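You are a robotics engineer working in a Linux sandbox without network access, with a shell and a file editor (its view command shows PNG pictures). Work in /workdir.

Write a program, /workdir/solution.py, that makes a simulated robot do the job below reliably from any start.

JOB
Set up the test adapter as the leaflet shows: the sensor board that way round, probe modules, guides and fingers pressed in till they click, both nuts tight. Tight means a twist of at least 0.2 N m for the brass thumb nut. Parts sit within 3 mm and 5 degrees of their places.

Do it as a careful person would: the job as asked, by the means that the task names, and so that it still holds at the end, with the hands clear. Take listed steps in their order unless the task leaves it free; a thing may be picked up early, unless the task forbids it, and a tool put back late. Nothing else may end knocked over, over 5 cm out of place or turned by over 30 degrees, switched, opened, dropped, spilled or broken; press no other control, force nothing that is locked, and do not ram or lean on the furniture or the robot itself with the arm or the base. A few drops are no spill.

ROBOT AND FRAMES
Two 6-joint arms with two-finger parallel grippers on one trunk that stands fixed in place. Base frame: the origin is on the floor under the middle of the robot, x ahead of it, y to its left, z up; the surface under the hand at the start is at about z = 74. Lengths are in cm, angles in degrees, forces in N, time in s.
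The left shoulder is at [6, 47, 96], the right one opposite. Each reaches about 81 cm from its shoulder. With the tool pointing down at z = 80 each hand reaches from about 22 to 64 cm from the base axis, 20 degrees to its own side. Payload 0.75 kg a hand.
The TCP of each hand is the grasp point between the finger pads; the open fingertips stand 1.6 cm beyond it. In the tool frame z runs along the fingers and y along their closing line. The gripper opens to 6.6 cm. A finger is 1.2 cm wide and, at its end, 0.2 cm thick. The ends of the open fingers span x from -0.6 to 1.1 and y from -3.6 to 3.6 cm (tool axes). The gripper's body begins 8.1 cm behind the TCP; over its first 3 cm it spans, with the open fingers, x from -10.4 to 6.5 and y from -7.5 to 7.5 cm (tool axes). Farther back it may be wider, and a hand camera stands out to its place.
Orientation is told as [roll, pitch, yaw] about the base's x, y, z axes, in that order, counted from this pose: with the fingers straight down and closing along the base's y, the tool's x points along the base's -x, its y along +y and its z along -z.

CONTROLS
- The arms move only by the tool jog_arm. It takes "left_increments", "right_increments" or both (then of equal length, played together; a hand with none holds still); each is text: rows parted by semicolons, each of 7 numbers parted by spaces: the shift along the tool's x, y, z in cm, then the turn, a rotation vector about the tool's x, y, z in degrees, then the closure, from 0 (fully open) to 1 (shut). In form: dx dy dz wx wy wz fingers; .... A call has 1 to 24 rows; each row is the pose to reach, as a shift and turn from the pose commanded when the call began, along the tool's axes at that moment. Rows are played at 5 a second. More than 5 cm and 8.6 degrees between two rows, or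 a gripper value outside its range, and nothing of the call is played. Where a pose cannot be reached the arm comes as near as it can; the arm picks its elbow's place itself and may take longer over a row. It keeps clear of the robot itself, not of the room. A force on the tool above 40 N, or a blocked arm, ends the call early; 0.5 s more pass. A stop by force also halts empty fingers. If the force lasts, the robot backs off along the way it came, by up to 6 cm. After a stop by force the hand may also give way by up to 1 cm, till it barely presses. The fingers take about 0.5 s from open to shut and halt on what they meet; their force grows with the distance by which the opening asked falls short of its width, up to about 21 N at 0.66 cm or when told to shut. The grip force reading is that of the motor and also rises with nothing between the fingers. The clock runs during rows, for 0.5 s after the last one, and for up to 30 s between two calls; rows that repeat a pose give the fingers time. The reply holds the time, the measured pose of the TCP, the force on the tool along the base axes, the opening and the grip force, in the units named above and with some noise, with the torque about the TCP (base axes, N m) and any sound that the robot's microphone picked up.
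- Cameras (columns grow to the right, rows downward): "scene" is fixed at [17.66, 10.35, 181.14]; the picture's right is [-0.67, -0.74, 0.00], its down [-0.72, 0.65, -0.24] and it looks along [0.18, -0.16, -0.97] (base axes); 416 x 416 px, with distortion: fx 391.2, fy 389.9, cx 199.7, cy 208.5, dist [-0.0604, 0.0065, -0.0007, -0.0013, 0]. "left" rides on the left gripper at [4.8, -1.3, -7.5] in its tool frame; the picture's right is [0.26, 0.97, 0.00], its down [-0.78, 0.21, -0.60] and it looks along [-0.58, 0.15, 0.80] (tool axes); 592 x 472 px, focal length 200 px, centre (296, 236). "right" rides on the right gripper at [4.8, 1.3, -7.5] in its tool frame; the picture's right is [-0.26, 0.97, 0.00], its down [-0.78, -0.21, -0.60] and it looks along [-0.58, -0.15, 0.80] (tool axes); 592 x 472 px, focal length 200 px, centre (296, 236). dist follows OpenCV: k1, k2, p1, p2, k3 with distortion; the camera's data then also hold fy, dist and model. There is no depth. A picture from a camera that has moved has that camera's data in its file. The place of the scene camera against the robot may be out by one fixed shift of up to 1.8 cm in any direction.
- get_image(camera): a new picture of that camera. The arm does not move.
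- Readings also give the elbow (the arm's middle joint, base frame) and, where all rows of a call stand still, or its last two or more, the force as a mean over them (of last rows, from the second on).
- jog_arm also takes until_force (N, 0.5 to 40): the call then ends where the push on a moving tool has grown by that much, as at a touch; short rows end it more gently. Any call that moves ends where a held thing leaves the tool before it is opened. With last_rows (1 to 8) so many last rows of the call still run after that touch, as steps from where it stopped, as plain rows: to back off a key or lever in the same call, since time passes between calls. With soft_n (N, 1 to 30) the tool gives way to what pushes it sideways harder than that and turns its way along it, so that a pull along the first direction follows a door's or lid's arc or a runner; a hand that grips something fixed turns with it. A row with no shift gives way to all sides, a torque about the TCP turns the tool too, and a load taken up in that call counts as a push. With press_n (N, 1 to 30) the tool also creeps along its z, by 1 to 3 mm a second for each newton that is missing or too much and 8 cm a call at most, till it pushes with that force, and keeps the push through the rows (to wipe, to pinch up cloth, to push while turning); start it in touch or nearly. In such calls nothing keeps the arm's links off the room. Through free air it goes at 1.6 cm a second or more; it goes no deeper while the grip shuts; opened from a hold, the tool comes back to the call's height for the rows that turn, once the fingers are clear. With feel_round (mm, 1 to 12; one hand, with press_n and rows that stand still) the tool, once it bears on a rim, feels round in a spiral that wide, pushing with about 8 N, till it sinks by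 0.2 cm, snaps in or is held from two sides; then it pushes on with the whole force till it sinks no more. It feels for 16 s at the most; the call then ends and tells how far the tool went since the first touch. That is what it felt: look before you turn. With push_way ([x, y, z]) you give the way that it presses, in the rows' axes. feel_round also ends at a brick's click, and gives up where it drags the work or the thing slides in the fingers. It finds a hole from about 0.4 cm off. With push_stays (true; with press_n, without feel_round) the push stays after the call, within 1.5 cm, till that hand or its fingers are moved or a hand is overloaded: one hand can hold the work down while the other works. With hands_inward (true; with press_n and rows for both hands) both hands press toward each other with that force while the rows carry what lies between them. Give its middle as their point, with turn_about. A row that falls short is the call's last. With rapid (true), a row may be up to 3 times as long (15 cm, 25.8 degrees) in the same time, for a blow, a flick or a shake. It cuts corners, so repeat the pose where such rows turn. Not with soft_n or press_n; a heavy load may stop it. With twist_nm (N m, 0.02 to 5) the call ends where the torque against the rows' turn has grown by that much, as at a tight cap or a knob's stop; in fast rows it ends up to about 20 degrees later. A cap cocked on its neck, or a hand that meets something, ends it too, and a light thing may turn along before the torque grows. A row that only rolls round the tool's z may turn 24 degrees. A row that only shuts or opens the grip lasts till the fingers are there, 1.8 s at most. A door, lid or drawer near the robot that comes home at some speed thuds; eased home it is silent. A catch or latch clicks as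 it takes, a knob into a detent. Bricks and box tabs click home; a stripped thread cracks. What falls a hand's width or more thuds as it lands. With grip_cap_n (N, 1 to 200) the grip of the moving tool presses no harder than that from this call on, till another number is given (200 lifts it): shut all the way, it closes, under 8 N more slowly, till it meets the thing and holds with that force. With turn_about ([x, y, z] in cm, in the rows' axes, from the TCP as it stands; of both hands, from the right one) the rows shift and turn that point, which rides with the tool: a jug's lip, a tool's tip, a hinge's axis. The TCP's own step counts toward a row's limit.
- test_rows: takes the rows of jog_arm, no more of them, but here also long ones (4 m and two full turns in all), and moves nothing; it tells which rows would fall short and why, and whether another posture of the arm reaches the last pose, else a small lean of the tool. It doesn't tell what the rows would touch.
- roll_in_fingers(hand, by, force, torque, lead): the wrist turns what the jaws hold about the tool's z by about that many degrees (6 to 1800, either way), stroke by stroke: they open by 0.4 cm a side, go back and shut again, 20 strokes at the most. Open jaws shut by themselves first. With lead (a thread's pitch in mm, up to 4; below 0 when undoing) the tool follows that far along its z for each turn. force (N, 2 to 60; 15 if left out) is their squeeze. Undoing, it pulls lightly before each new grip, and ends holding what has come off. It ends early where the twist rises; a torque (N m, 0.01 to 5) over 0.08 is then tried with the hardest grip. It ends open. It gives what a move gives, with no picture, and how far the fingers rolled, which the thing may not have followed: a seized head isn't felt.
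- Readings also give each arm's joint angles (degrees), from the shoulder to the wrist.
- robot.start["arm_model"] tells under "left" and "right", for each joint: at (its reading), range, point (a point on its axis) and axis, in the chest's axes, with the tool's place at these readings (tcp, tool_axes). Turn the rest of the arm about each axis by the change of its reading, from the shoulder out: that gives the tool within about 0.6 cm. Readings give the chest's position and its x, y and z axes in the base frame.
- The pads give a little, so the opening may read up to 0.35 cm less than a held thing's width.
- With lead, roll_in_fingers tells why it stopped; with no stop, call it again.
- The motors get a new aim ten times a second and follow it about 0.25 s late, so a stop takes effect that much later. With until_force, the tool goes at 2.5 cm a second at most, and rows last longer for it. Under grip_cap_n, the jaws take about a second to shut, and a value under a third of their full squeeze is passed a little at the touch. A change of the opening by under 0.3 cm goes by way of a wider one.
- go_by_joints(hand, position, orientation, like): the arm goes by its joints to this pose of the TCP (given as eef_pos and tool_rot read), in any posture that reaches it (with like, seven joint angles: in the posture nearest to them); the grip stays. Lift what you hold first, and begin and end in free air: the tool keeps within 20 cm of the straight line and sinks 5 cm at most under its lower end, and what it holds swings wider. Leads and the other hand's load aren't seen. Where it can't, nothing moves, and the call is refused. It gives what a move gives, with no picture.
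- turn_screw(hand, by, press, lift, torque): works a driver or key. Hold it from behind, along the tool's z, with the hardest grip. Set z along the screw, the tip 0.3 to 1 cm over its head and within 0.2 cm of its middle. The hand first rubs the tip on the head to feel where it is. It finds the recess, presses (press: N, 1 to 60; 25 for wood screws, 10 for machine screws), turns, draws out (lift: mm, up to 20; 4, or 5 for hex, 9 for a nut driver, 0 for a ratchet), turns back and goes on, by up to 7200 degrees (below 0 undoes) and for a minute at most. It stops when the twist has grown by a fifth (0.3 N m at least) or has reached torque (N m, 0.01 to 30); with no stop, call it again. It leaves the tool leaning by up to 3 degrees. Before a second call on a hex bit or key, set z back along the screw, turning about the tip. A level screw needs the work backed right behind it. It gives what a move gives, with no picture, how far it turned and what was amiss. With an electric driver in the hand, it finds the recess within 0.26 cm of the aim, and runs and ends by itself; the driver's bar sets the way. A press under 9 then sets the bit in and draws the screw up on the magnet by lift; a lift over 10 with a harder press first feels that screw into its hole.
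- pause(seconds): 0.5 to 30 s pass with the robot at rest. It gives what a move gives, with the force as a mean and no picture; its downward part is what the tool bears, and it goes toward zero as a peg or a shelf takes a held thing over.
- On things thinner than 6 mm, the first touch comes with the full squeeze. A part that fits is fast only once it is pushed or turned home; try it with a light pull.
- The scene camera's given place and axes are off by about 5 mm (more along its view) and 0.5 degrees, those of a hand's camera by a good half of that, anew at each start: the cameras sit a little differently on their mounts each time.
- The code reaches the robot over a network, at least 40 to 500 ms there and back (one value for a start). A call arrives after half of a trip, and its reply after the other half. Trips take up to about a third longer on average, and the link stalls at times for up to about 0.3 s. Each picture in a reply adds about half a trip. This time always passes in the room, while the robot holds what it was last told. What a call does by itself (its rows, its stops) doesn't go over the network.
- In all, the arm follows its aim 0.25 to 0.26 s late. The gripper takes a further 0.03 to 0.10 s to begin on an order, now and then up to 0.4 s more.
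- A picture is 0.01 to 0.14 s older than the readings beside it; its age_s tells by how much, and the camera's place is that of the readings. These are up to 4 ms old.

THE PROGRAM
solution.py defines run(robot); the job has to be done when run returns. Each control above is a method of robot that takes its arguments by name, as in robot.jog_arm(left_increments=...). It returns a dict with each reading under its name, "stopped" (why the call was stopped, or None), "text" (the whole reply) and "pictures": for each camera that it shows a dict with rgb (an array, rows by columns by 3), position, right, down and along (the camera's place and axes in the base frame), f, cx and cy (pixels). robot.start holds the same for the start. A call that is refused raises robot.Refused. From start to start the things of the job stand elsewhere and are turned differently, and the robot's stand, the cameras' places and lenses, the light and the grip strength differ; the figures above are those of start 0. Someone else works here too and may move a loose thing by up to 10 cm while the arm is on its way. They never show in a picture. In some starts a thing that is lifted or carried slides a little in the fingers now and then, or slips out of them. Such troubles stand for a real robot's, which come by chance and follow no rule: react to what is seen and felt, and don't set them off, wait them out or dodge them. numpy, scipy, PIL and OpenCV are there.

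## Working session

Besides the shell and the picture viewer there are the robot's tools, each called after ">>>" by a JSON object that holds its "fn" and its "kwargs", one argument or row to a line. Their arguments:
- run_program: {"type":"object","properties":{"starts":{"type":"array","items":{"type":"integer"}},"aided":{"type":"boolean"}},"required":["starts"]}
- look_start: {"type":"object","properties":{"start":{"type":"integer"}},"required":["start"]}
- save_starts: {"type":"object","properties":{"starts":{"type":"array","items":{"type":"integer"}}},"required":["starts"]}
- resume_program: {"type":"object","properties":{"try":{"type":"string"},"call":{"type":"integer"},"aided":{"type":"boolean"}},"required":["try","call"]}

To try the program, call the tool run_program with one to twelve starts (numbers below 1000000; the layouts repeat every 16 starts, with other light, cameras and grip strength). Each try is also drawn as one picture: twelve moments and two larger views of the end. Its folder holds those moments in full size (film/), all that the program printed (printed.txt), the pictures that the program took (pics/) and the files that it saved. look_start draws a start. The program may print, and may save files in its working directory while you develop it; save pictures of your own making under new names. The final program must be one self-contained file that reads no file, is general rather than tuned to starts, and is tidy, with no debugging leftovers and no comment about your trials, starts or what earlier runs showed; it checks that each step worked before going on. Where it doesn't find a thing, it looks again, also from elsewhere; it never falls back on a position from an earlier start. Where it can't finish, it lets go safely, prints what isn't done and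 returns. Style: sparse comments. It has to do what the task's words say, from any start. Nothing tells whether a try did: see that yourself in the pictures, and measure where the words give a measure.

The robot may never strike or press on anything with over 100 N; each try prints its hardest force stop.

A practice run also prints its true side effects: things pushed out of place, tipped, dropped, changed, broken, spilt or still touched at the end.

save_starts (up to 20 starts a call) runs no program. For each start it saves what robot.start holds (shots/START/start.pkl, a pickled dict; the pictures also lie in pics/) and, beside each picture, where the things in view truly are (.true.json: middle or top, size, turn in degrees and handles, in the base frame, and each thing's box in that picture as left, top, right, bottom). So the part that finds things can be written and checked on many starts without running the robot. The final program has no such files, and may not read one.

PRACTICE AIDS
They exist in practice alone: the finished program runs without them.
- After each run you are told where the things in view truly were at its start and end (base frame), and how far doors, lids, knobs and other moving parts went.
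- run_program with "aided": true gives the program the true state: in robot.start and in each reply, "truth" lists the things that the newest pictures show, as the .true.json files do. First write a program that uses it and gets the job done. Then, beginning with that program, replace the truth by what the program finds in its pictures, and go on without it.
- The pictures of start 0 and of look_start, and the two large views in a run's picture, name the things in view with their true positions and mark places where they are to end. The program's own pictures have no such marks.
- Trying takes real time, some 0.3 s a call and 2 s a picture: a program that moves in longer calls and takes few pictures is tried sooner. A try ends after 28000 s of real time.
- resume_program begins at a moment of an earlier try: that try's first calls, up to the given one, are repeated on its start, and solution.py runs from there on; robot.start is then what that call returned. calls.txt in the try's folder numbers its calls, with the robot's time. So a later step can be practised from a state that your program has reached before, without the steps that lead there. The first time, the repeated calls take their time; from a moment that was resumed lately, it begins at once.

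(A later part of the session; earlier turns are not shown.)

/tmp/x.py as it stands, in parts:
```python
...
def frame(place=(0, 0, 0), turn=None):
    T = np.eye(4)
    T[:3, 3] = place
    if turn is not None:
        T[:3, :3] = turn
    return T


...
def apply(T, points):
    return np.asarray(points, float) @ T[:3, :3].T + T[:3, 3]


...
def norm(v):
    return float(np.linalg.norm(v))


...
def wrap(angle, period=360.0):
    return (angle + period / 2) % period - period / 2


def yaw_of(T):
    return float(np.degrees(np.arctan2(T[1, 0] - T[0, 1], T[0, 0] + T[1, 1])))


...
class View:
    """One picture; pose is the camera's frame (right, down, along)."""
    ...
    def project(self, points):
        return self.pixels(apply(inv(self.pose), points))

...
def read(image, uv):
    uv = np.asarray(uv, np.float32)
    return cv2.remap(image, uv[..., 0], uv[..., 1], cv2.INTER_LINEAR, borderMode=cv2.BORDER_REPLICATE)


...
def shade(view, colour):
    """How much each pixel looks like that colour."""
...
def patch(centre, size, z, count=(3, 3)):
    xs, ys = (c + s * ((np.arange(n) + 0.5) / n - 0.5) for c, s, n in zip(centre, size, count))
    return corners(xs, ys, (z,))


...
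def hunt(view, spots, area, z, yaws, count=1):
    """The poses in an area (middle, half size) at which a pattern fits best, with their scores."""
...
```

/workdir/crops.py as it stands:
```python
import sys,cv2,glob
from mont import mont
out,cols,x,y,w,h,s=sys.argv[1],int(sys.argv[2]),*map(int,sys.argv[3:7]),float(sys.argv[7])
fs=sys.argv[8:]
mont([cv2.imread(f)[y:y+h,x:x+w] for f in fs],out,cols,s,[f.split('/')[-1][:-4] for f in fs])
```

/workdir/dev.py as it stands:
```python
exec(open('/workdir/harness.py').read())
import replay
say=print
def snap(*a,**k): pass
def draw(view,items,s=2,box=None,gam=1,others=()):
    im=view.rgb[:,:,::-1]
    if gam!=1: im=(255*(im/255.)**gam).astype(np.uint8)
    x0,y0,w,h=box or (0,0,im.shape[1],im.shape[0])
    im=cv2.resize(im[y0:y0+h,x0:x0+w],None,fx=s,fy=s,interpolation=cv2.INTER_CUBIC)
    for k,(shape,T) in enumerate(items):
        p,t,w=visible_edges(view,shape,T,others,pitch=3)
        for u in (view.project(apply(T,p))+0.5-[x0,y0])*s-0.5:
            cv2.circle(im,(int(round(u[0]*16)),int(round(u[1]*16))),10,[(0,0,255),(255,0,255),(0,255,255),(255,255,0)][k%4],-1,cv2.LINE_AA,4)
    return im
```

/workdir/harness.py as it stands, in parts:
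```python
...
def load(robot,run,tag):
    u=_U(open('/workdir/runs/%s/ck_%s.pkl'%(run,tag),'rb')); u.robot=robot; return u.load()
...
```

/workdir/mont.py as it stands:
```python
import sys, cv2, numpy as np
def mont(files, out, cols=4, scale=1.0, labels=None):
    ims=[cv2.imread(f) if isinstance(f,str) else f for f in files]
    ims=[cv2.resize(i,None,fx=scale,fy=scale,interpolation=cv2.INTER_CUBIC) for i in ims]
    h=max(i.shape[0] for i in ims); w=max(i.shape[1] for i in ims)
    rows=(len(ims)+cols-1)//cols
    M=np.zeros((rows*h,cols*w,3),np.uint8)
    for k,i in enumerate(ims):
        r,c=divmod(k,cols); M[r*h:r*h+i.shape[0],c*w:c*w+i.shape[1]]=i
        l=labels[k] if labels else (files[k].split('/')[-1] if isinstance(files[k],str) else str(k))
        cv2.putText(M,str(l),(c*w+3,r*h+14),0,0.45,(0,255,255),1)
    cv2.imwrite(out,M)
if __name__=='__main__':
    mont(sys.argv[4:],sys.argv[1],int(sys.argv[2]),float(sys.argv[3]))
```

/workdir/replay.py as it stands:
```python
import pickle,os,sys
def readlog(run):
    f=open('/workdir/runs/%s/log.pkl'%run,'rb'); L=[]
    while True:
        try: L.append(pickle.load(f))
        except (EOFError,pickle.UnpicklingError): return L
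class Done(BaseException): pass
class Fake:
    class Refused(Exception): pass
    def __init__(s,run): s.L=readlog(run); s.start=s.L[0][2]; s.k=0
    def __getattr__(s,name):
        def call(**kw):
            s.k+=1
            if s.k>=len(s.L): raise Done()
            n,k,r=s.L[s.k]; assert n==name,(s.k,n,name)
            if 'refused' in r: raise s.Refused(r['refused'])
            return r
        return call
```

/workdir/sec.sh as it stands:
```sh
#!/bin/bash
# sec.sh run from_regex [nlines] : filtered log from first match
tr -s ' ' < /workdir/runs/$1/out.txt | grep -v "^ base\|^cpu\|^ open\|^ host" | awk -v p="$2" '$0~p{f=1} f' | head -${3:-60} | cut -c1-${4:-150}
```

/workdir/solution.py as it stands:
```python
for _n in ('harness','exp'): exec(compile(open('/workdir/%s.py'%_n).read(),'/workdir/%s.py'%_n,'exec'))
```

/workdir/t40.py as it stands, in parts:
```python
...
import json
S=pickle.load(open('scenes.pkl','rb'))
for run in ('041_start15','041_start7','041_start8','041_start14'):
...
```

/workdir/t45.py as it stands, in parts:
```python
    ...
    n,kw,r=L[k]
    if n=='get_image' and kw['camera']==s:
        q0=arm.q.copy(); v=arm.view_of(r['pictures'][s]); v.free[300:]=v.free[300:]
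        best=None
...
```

```bash
cd /workdir && ./sec.sh 043_start20 "===== blue" 120 170 | grep -v "^ hover\|^ cand" | awk 'NR<=42 || /=====|HALT|held|grip|put|plan|sight|examine|staged/' | head -90
```

```text
===== blue probe module [0. 2.85 0. ] attempt 0 call 60
plan blue probe module direct 3.71 ('right', 64, 43)
go right [ 36.85 -28.58 82.72] floor 81.0 least 1.00 wanted 0.90 20
sight blue probe module share 0.80 n 246 tint 1.00 [ 0.03 -0.04 0.01 0.02 -0.04 0.26] #27
grip 1.58 of 1.70 [ 0.19 -0.03 0.11 0.23 -0.51 0.06]
 held 0.66 0.66 n 38 [ 0.12 0.03 0.08 1.26 -0.86 1.51] 1.58 #28
go right [58.09 -1.29 82.61] floor 81.0 least 0.65 wanted 0.55 23
 << 70 jog_arm stopped in row 18 (right hand): the held thing left the tool; the commanded pose is now the measured one stopped in row 18 (right hand): the held thing lef
HALT the right arm was stopped on its way
===== blue probe module [0. 2.85 0. ] attempt 1 call 70
go right [ 51.13 -11.57 88. ] floor 81.0 least 1.00 wanted 0.90 13
#29
go right [ 50.01 -16.09 84. ] floor 81.0 least 1.00 wanted 0.90 6
#30
go right [ 42.45 -11.71 88. ] floor 81.0 least 1.00 wanted 0.90 6
#31
go right [ 49.06 -16.26 84. ] floor 81.0 least 1.00 wanted 0.90 6
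#32
plan blue probe module direct 4.39 ('right', 64, 43)
go right [ 50.19 -14.34 82.23] floor 81.0 least 1.00 wanted 0.90 27
sight blue probe module share 0.45 n 19 tint 0.20 [-0.7 -0.43 -0. -0.02 0.03 -7.59] #33
grip 1.28 of 1.70 [-0.18 0.05 -0.11 -0.04 -0.11 -0.12]
 held 0.25 0.36 n 17 [ -0.36 0. -0.12 0.62 -11.44 0.76] 1.28 #34
go right [58.05 -1.3 82.25] floor 81.0 least 0.66 wanted 0.56 18
 held 0.39 0.39 n 19 [ -0.34 -0.01 -0.12 0.04 -11.68 0.03] 1.28 #35
HALT the blue probe module has turned too far in the fingers
===== blue probe module [0. 2.85 0. ] attempt 2 call 97
 held 0.25 0.37 n 18 [-0.44 0.02 0.07 -5.79 -4.94 -1.43] 1.28 #36
go right [ 37.73 -10.59 80.55] floor 81.0 least 2.46 wanted 1.00 22
 held 0.25 0.25 n 13 [-0.44 0. 0.06 -0.19 -5.37 -0.22] 1.28 #37
put [-0.03 -0.04 -0. -0.3 0.36 0.16] [-0.7, -1.2, 6.3]
 release 3.10 3.08
plan blue probe module direct 4.52 ('right', 64, 43)
go right [ 37.87 -10.26 82.23] floor 0.0 least 1.00 wanted 0.90 4
sight blue probe module share 0.33 n 13 tint 0.27 [ 0.24 0.24 0.01 0.01 -0.01 0.64] #38
grip 1.29 of 1.70 [ 0.08 0.08 -0.04 0.22 -0.08 -0.17]
 held 0.32 0.32 n 18 [ 0.05 0.02 0. -0.01 -0.35 0.04] 1.29 #39
go right [58.07 -1.29 82.5 ] floor 81.0 least 0.66 wanted 0.56 17
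 held 0.41 0.41 n 23 [ 0.06 0. 0.01 -0.68 -0.7 -0.75] 1.29 #40
land (0, 0) [0.97 1.2 2.2 ] 23.3 [ 3.18 -2.66 -0.61]
 held 0.32 0.46 n 22 [ 0.02 0.01 0.49 0.55 -2.3 0.67] 1.29 #41
 seen [1.22 1.57 1.89] lean 5.8
 held 0.46 0.46 n 19 [ 0.01 -0. 0.49 0.37 -3.61 0.4 ] 1.3 #42
HALT the blue probe module does not click
===== blue probe module [0. 2.85 0. ] attempt 3 call 150
 held 0.28 0.28 n 15 [ 0.01 -0.01 0.49 0.08 -4.34 0.06] 1.29 #43
 held 0.30 0.30 n 16 [ 0.04 -0.01 0.48 0.31 -2.43 0.33] 1.29 #44
put [ 0.06 0.03 0.18 0.21 0.27 -0.18] [1.6, 1.0, 2.7]
plan blue probe module direct 4.53 ('right', 64, 43)
sight blue probe module share 0.33 n 14 tint 0.28 [-0.52 -0.81 -0.01 -0.02 0.03 -7.76] #45
sight blue probe module share 0.36 n 14 tint 0.43 [ 0.14 0.36 0. 0.01 -0.01 2.04] #46
grip 1.28 of 1.70 [ 0.06 0.03 -0.01 -0.04 0.09 -0.58]
 held 0.30 0.46 n 30 [-0.12 -0.01 -0. -3.48 23.56 1.63] 1.28 #47
 held 0.44 0.44 n 28 [-0.13 0. 0. 0.05 24.33 0.05] 1.28 #48
HALT the blue probe module has turned too far in the fingers
===== blue probe module [0. 2.85 0. ] attempt 4 call 173
 held 0.39 0.39 n 25 [-0.12 0. -0. -0.17 24.3 -0.11] 1.28 #49
 held 0.37 0.37 n 23 [-0.11 0. 0. -0.33 24.14 -0.24] 1.28 #50
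put [-0.07 -0.03 -0.06 -0.08 0.04 0.12] [0.1, -0.1, 5.5]
```

```bash
cd /workdir && ./sec.sh 043_start20 "attempt 1 call 70" 50 120 | grep "cand\|^#\|^go" | head -40; python3 crops.py v/a.png 3 380 150 440 400 1 runs/043_start20/s/0{30,32,33,34,38,46}*.jpg
```

```text
go right [ 51.13 -11.57 88. ] floor 81.0 least 1.00 wanted 0.90 13
 cand blue probe module 3 [ 50.17 -14.19 76.5 ] score 1.00 share 0.51 n 18
 cand blue probe module 1 [ 50.13 -14.88 74.75] score 1.00 share 0.39 n 12
 cand blue probe module 0 [ 50.22 -14.1 74.67] score 1.00 share 0.70 n 12
 cand blue probe module 2 [ 50.54 -14.94 75.3 ] score 0.99 share 0.56 n 12
#29
go right [ 50.01 -16.09 84. ] floor 81.0 least 1.00 wanted 0.90 6
 cand blue probe module 0 [ 50.22 -13.99 74.67] score 1.00 share 0.48 n 10
 cand blue probe module 1 [ 49.86 -13.3 74.75] score 1.00 share 0.41 n 12
 cand blue probe module 3 [ 50.01 -13.9 76.5 ] score 0.99 share 0.45 n 21
 cand blue probe module 2 [ 50.04 -14.67 75.3 ] score 0.99 share 0.46 n 16
 cand blue probe module 1 [ 50.33 -12.7 74.75] score 0.74 share 0.28 n 10
 cand blue probe module 3 [ 49.45 -14.81 76.5 ] score 0.68 share 0.37 n 16
 cand blue probe module 0 [ 49.1 -13.81 74.67] score 0.65 share 0.44 n 11
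#30
go right [ 42.45 -11.71 88. ] floor 81.0 least 1.00 wanted 0.90 6
 cand blue probe module 2 [ 49.78 -14.39 75.3 ] score 0.97 share 0.75 n 19
 cand blue probe module 1 [ 51.07 -13.42 74.75] score 0.95 share 0.55 n 13
 cand blue probe module 0 [ 50.62 -14.19 74.67] score 0.95 share 0.76 n 13
 cand blue probe module 3 [ 50.32 -14.2 76.5 ] score 0.95 share 0.58 n 14
 cand blue probe module 2 [ 51.32 -14.75 75.3 ] score 0.76 share 0.44 n 8
 cand blue probe module 1 [ 51.91 -14.81 74.75] score 0.66 share 0.31 n 6
 cand blue probe module 3 [ 49.03 -13.14 76.5 ] score 0.57 share 0.24 n 6
#31
go right [ 49.06 -16.26 84. ] floor 81.0 least 1.00 wanted 0.90 6
 cand blue probe module 0 [ 50.21 -14.07 74.67] score 1.00 share 0.53 n 11
 cand blue probe module 3 [ 50.12 -14.17 76.5 ] score 1.00 share 0.52 n 24
 cand blue probe module 1 [ 50.02 -13.2 74.75] score 1.00 share 0.45 n 15
 cand blue probe module 2 [ 50.01 -14.73 75.3 ] score 0.99 share 0.45 n 15
 cand blue probe module 0 [ 50.79 -13.16 74.67] score 0.76 share 0.35 n 7
 cand blue probe module 3 [ 49.18 -13.72 76.5 ] score 0.65 share 0.34 n 13
 cand blue probe module 1 [ 49.44 -13.53 74.75] score 0.64 share 0.42 n 13
#32
go right [ 50.19 -14.34 82.23] floor 81.0 least 1.00 wanted 0.90 27
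go right [58.05 -1.3 82.25] floor 81.0 least 0.66 wanted 0.56 18
go right [ 37.73 -10.59 80.55] floor 81.0 least 2.46 wanted 1.00 22
```

View /workdir/v/a.png

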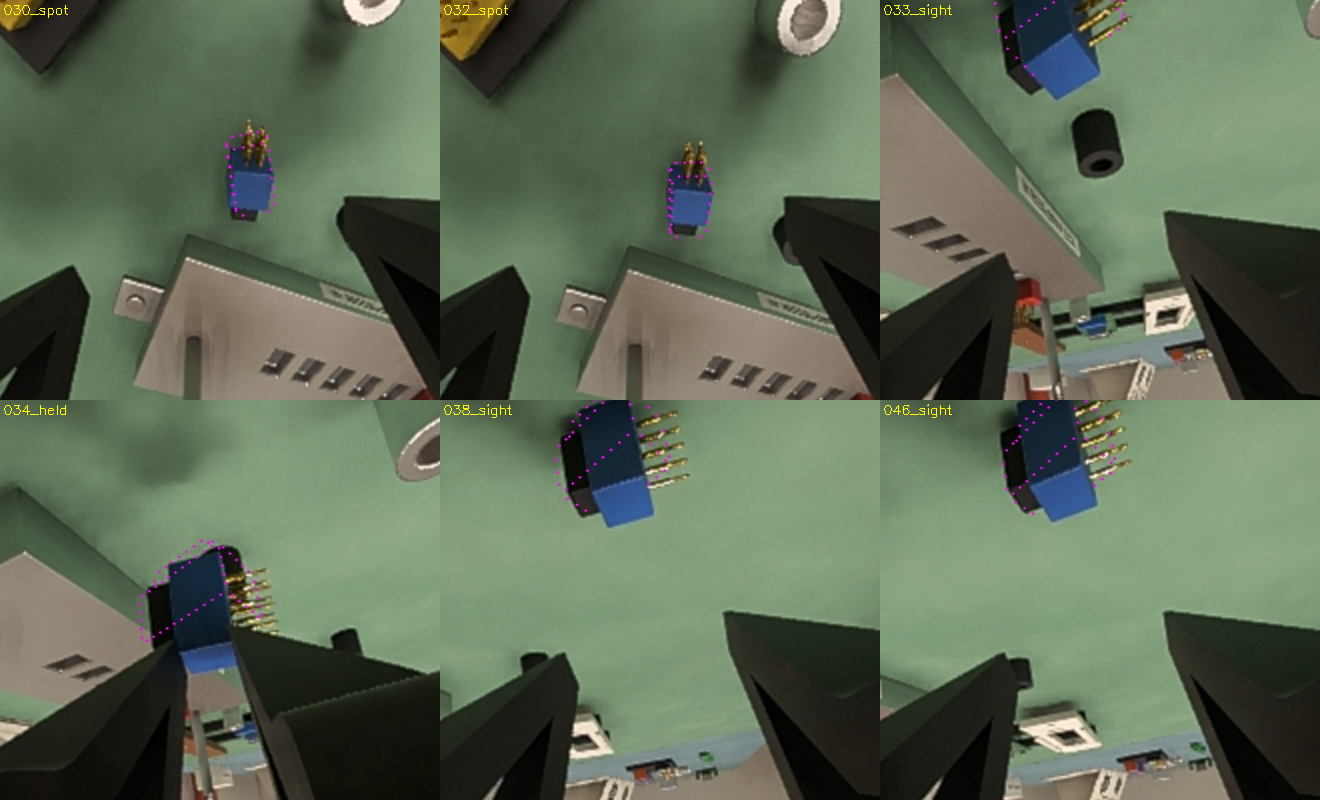

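```bash
cd /workdir && cat > t47.py <<'E'
exec(open('dev.py').read())
import os
S=pickle.load(open('scenes.pkl','rb'))
for run in sorted(os.listdir('runs')):
    if run.startswith('043'):
        L=replay.readlog(run); S[run]=[r['pictures']['scene'] for n,kw,r in L if n=='get_image' and kw['camera']=='scene'][0]
pickle.dump(S,open('scenes.pkl','wb'))
ims=[]
for run in S:
    v=View(S[run]); f=hunt(v,BASE.rests[0].spots,WORK_AREA,TABLE,np.arange(0,180,6),3)
    T=frame((58.5,-4.2,76.2)); shade(v,'white'); uv=v.project(apply(T,patch((0,0),(7,16),0,(4,10))))
    r,b,l=(read(x,uv[None])[0] for x in v.tones)
    print(run,['%.2f%s'%(s,'*' if norm(P[:2,3]-(58.5,-4.2))<4 else '') for s,P in f],'light %.2f..%.2f depth %.2f..%.2f'%(*np.percentile(l,(20,80)),*np.percentile(np.hypot(r-.23,b-.14),(20,80))))
cv2.imwrite('v/a.png',cv2.resize(S['043_start31']['rgb'][:,:,::-1],None,fx=2,fy=2))
E
python3 t47.py
```

```text
035_start0 ['0.95*', '0.75', '0.72'] light 0.38..0.49 depth 0.02..0.02
039_start1 ['0.91*', '0.78', '0.73'] light 0.20..0.29 depth 0.04..0.04
035_start2 ['0.94*', '0.78', '0.69'] light 0.23..0.35 depth 0.04..0.05
036_start3 ['0.96*', '0.78', '0.70'] light 0.56..0.70 depth 0.03..0.03
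039_start4 ['0.93*', '0.74', '0.74'] light 0.32..0.46 depth 0.03..0.05
036_start5 ['0.96*', '0.79', '0.74'] light 0.36..0.54 depth 0.02..0.03
039_start6 ['0.96*', '0.74', '0.78'] light 0.51..0.65 depth 0.02..0.03
039_start9 ['0.96*', '0.78', '0.74'] light 0.42..0.52 depth 0.01..0.03
040_start10 ['0.96*', '0.79', '0.71'] light 0.47..0.59 depth 0.02..0.03
040_start11 ['0.93*', '0.78', '0.72'] light 0.45..0.56 depth 0.02..0.02
040_start12 ['0.96*', '0.73', '0.72'] light 0.53..0.59 depth 0.01..0.01
040_start13 ['0.96*', '0.79', '0.72'] light 0.40..0.49 depth 0.03..0.04
041_start15 ['0.96*', '0.79', '0.72'] light 0.42..0.48 depth 0.01..0.03
041_start7 ['0.94*', '0.78', '0.73'] light 0.41..0.52 depth 0.03..0.04
041_start8 ['0.95*', '0.79', '0.71'] light 0.33..0.42 depth 0.02..0.02
041_start14 ['0.94*', '0.79', '0.74'] light 0.36..0.54 depth 0.02..0.04
043_start16 ['0.95*', '0.79', '0.73'] light 0.61..0.73 depth 0.02..0.03
043_start19 ['0.94*', '0.79', '0.73'] light 0.37..0.47 depth 0.02..0.04
043_start20 ['0.96*', '0.78', '0.74'] light 0.47..0.58 depth 0.03..0.04
043_start21 ['0.95*', '0.79', '0.71'] light 0.45..0.55 depth 0.01..0.02
043_start22 ['0.94*', '0.79', '0.73'] light 0.61..0.71 depth 0.03..0.04
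043_start23 ['0.96*', '0.79', '0.73'] light 0.35..0.45 depth 0.01..0.02
043_start29 ['0.95*', '0.79', '0.71'] light 0.51..0.62 depth 0.03..0.04
043_start31 ['0.74', '0.65', '0.59'] light -0.13..0.01 depth 0.04..0.06
```

View /workdir/v/a.png

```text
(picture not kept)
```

```bash
cd /workdir; cat > t47.py <<'E'
exec(open('dev.py').read())
S=pickle.load(open('scenes.pkl','rb'))
sp=[('grey',)+BASE.rests[0].spots[0][1:]]+BASE.rests[0].spots[1:]
for run in S:
    v=View(S[run]); f=hunt(v,sp,WORK_AREA,TABLE,np.arange(0,180,6),3)
    T=frame((58.5,-4.2,76.2))
    print(run[4:],['%.2f%s'%(s,'*' if norm(P[:2,3]-(58.5,-4.2))<4 else '') for s,P in f],'%.0f'%wrap(yaw_of(f[0][1]),180),end=' | ')
E
python3 t47.py
```

```text
start0 ['0.97*', '0.80', '0.79'] 0 | start1 ['0.98*', '0.79', '0.79'] 0 | start2 ['0.98*', '0.79', '0.79'] 2 | start3 ['0.96*', '0.80', '0.78'] 0 | start4 ['0.96*', '0.80', '0.79'] 0 | start5 ['0.97*', '0.81', '0.79'] 1 | start6 ['0.97*', '0.79', '0.78'] 0 | start9 ['0.98*', '0.81', '0.79'] 0 | start10 ['0.97*', '0.81', '0.78'] -2 | start11 ['0.95*', '0.80', '0.82'] 1 | start12 ['0.97*', '0.81', '0.78'] 0 | start13 ['0.98*', '0.80', '0.79'] -2 | start15 ['0.97*', '0.80', '0.80'] -1 | start7 ['0.96*', '0.86', '0.79'] 0 | start8 ['0.97*', '0.82', '0.80'] 0 | start14 ['0.96*', '0.81', '0.79'] 0 | start16 ['0.96*', '0.79', '0.80'] 0 | start19 ['0.96*', '0.79', '0.80'] 1 | start20 ['0.97*', '0.79', '0.78'] 1 | start21 ['0.96*', '0.81', '0.79'] 0 | start22 ['0.95*', '0.81', '0.79'] 0 | start23 ['0.98*', '0.81', '0.79'] 0 | start29 ['0.96*', '0.81', '0.79'] -0 | start31 ['0.96*', '0.79', '0.76'] -2 | 
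```

```bash
cd /workdir && ls && wc -l src/*.py && cat exp.py | head -20 && cat build.py && cat harness.py
```

```text
aims.py
build.py
calib.py
collect.py
crops.py
dev.py
e1.py
e2.py
e3.py
e4.py
e5.py
e6.py
e7.py
e8.py
ed.py
exp.py
exp_mod1.py
expbase.py
fric.pkl
harness.py
kdata.pkl
kin.py
ld.py
mod.sh
mont.py
o.sh
ortho.py
pics
probe_lib.py
refit.py
replay.py
rig0.pkl
runs
scenes.pkl
sec.sh
seen.py
shots
sm.sh
solution.py
solution_dev.py
src
src_035
src_038
src_039
src_041
src_old
start0
t1.py
t10.py
t11.py
t12.py
t13.py
t14.py
t15.py
t16.py
t17.py
t18.py
t19.py
t2.py
t20.py
t21.py
t22.py
t23.py
t24.py
t25.py
t26.py
t27.py
t28.py
t29.py
t3.py
t30.py
t31.py
t32.py
t33.py
t34.py
t35.py
t36.py
t37.py
t38.py
t39.py
t4.py
t40.py
t41.py
t42.py
t43.py
t44.py
t45.py
t46.py
t47.py
t5.py
t6.py
t7.py
t8.py
t9.py
v
   145 src/a_geom.py
   290 src/b_vision.py
    88 src/b_wcolour.py
   340 src/c_arm.py
    83 src/d_parts.py
   271 src/e_plan.py
   299 src/f_bench.py
   244 src/g_hands.py
   378 src/h_job.py
  2138 total
def run(robot):
    robot=Spy(robot); job,seats=load(robot,'043_start16','s5')
    for a in job.arms: a.take(robot.start); a.lost=True; a.closure=0.4
    arm=job.arms[1]; job.active=None; job.hold=None
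    job.go(job.arms[0],sided('left',ASIDE)); job.active=None
    B=job.rig.base()
    def true():
        q0=arm.pose; v=arm.look(); f=locate(v,BASE.shape,B,spread(.5,.5,.8,1.5,1.5,1),(),5)
        T=B@inv(f.pose)@v.pose@inv(nudge(arm.nominal,arm.errors[6:])); return '%.2f(%.2f)'%(gap(arm.pose,T)[2],gap(q0,arm.pose)[2])
    for tilt,up,arc in ((19,2.5,0),(19,2.0,0),(19,0.0,1),(19,-.3,1),(23,2.5,0),(23,0,1),(27,0,1)):
        grip=[g for g in NUT.rests[0].grips if g.tilt==tilt][0]
        P=lambda h,u=0: frame((B@frame((0,-9.5,7.0)))[:3,3]+u*UP,rz(h))@grip.pose
        for rep in range(2):
            job.go(arm,P(-22 if arc else 30,up+(0 if arc else 1)))
            if arc:
                path=[arm.q]
                for h in np.linspace(-22,87,17)[1:]: path.append(arm.joints(P(h,up),path[-1]))
                arm.follow(path[1:])
            else: arm.follow(arm.way(P(87,up),0))
            out=[true()]
"""python3 build.py [out]: concatenates src/*.py without dbg lines"""
import glob,sys,re
text=''.join(open(f).read() for f in sorted(glob.glob('/workdir/src/*.py')))
text=''.join(l for l in text.splitlines(True) if not l.lstrip().startswith('dbg('))
assert not re.search(r'\b(dbg|snap|say)\(',text)
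compile(text,'solution.py','exec')
open(sys.argv[1] if len(sys.argv)>1 else '/workdir/solution.py','w').write(text)
print(len(text.splitlines()),'lines')
import glob,pickle,time,builtins,sys,traceback,os
for _f in sorted(glob.glob('/workdir/src/*.py')): exec(compile(open(_f).read(),_f,'exec'))
np.set_printoptions(precision=2,suppress=True,linewidth=190)
class Spy:
    def __init__(s,robot):
        s.robot=robot; s.start=robot.start; s.Refused=robot.Refused; s.n=0; s.f=open('log.pkl','wb'); s.t=robot.start.get('t',0)
        pickle.dump(('start',{},dict(robot.start)),s.f)
    def __getattr__(s,name):
        fn=getattr(s.robot,name)
        def call(**kw):
            try: r=fn(**kw)
            except s.Refused as e:
                pickle.dump((name,kw,{'refused':str(e)}),s.f); say('REFUSED',name,str(e)[:200]); raise
            s.n+=1; s.t=r.get('t',s.t); pickle.dump((name,kw,dict(r)),s.f); s.f.flush()
            extra=[l for l in r['text'].split('\n') if l and 'joints allow' not in l and 'stops so far' not in l and not l.startswith(('t:','left_','right_','chest','truth','{')) and name!='get_image']
            if extra or r['stopped']: say('   <<',s.n,name,r['stopped'],' | '.join(extra)[:260])
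            return r
        return call
_out=None
def say(*a):
    global _out
    if _out is None: _out=open('out.txt','w')
    print(*a,file=_out); _out.flush()
_k=[0]
def snap(tag,view,items=(),others=()):
    loc=sys._getframe(1).f_locals
    if tag in('sight','held','examine','nut'):
        th=loc['hold'].thing if tag=='held' else loc.get('main') or loc.get('thing') or loc['nut']
        with open('obs.log','ab') as f: pickle.dump((loc['self'].robot.n,tag,th.kind.name,view.pose.copy(),items[0][1].copy(),np.packbits(view.free),loc['self'].active.pose),f)
    im=cv2.resize(view.rgb[:,:,::-1],None,fx=2,fy=2,interpolation=cv2.INTER_CUBIC)
    for k,(shape,T) in enumerate(items):
        if not (shape.lines or shape.rings): continue
        p,t,w=visible_edges(view,shape,T,others,pitch=4)
        for u in (view.project(apply(T,p))+0.5)*2-0.5:
            cv2.circle(im,(int(round(u[0]*16)),int(round(u[1]*16))),12,[(255,0,255),(0,255,255),(0,0,255),(255,255,0)][k%4],-1,cv2.LINE_AA,4)
    os.makedirs('s',exist_ok=True); cv2.imwrite('s/%03d_%s.jpg'%(_k[0],tag),im); _k[0]+=1
    return '#%d'%(_k[0]-1)
def grasp(tip,heading,tilt,spin=0):
    R=leaning(heading,tilt,spin); return frame(np.array(tip,float)-R@TIP,R)
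class _P(pickle.Pickler):
    def persistent_id(s,o): return 'robot' if isinstance(o,Spy) else None
class _U(pickle.Unpickler):
    def persistent_load(s,p): return s.robot
    def find_class(s,m,n): return globals()[n] if n in globals() and isinstance(globals()[n],type) and not m.startswith('numpy') else super().find_class(m,n)
import types
_mod=types.ModuleType('devsol'); sys.modules['devsol']=_mod
def save(robot,tag,state):
    for k,v in list(globals().items()):
        if isinstance(v,type) and v.__module__ in ('builtins',globals().get('__name__'),'devsol') and k==v.__name__ and k not in dir(builtins): v.__module__='devsol'; setattr(_mod,k,v)
    with open('ck_%s.pkl'%tag,'wb') as f: _P(f).dump(state)
    say('CHECKPOINT',tag,'call',robot.n,'t',robot.t)
def load(robot,run,tag):
    u=_U(open('/workdir/runs/%s/ck_%s.pkl'%(run,tag),'rb')); u.robot=robot; return u.load()
def dbg(*a):
    a=[x for x in a if x is not None and x is not False]
    if a: say(*a)
def drive(robot,upto=99,resume=None,skip=()):
    """dev run: survey + seats, with a checkpoint after each"""
    robot=Spy(robot); t0=time.time()
    try:
        if resume:
            job,seats=load(robot,*resume); fresh=sum(leaflet_steps(),[])
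            for s,f in zip(seats,fresh): s.__dict__.update({k:v for k,v in f.__dict__.items() if k not in('thing','filled')})
            job.__dict__.setdefault('misses',[]); job.__dict__.setdefault('unheard',0)
            for a in job.arms: a.take(robot.start if 'left_width' in robot.start else robot.pause(seconds=.5))
        else:
            job,seats=Job(robot),sum(leaflet_steps(),[]); job.survey(); save(robot,'survey',(job,seats))
        for k,seat in enumerate(seats[:upto]):
            if k in skip or seat.thing and seat.thing.done: continue
            job.install(seat); job.secure(seats); save(robot,'s%d'%k,(job,seats)); say('cpu %.0f wall %.0f'%(time.process_time(),time.time()-t0))
    except Halt as e: say('STOPPED',e); print('STOPPED',e)
    job.withdraw(); say('END calls',robot.n)
def _pid(s,o):
    if isinstance(o,Spy): return 'robot'
    if isinstance(o,Kind): return 'K'+o.name
    if isinstance(o,Rest):
        for k in _kinds().values():
            if o in k.rests: return 'R%d%s'%(k.rests.index(o),k.name)
def _kinds(): return {k.name:k for k in globals().values() if isinstance(k,Kind)}
_P.persistent_id=_pid
_U.persistent_load=lambda s,p: s.robot if p=='robot' else _kinds()[p[1:]] if p[0]=='K' else _kinds()[p[2:]].rests[int(p[1])]
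View.__getstate__=lambda s:{k:v for k,v in s.__dict__.items() if k not in('field','tones','shades','light')}
```

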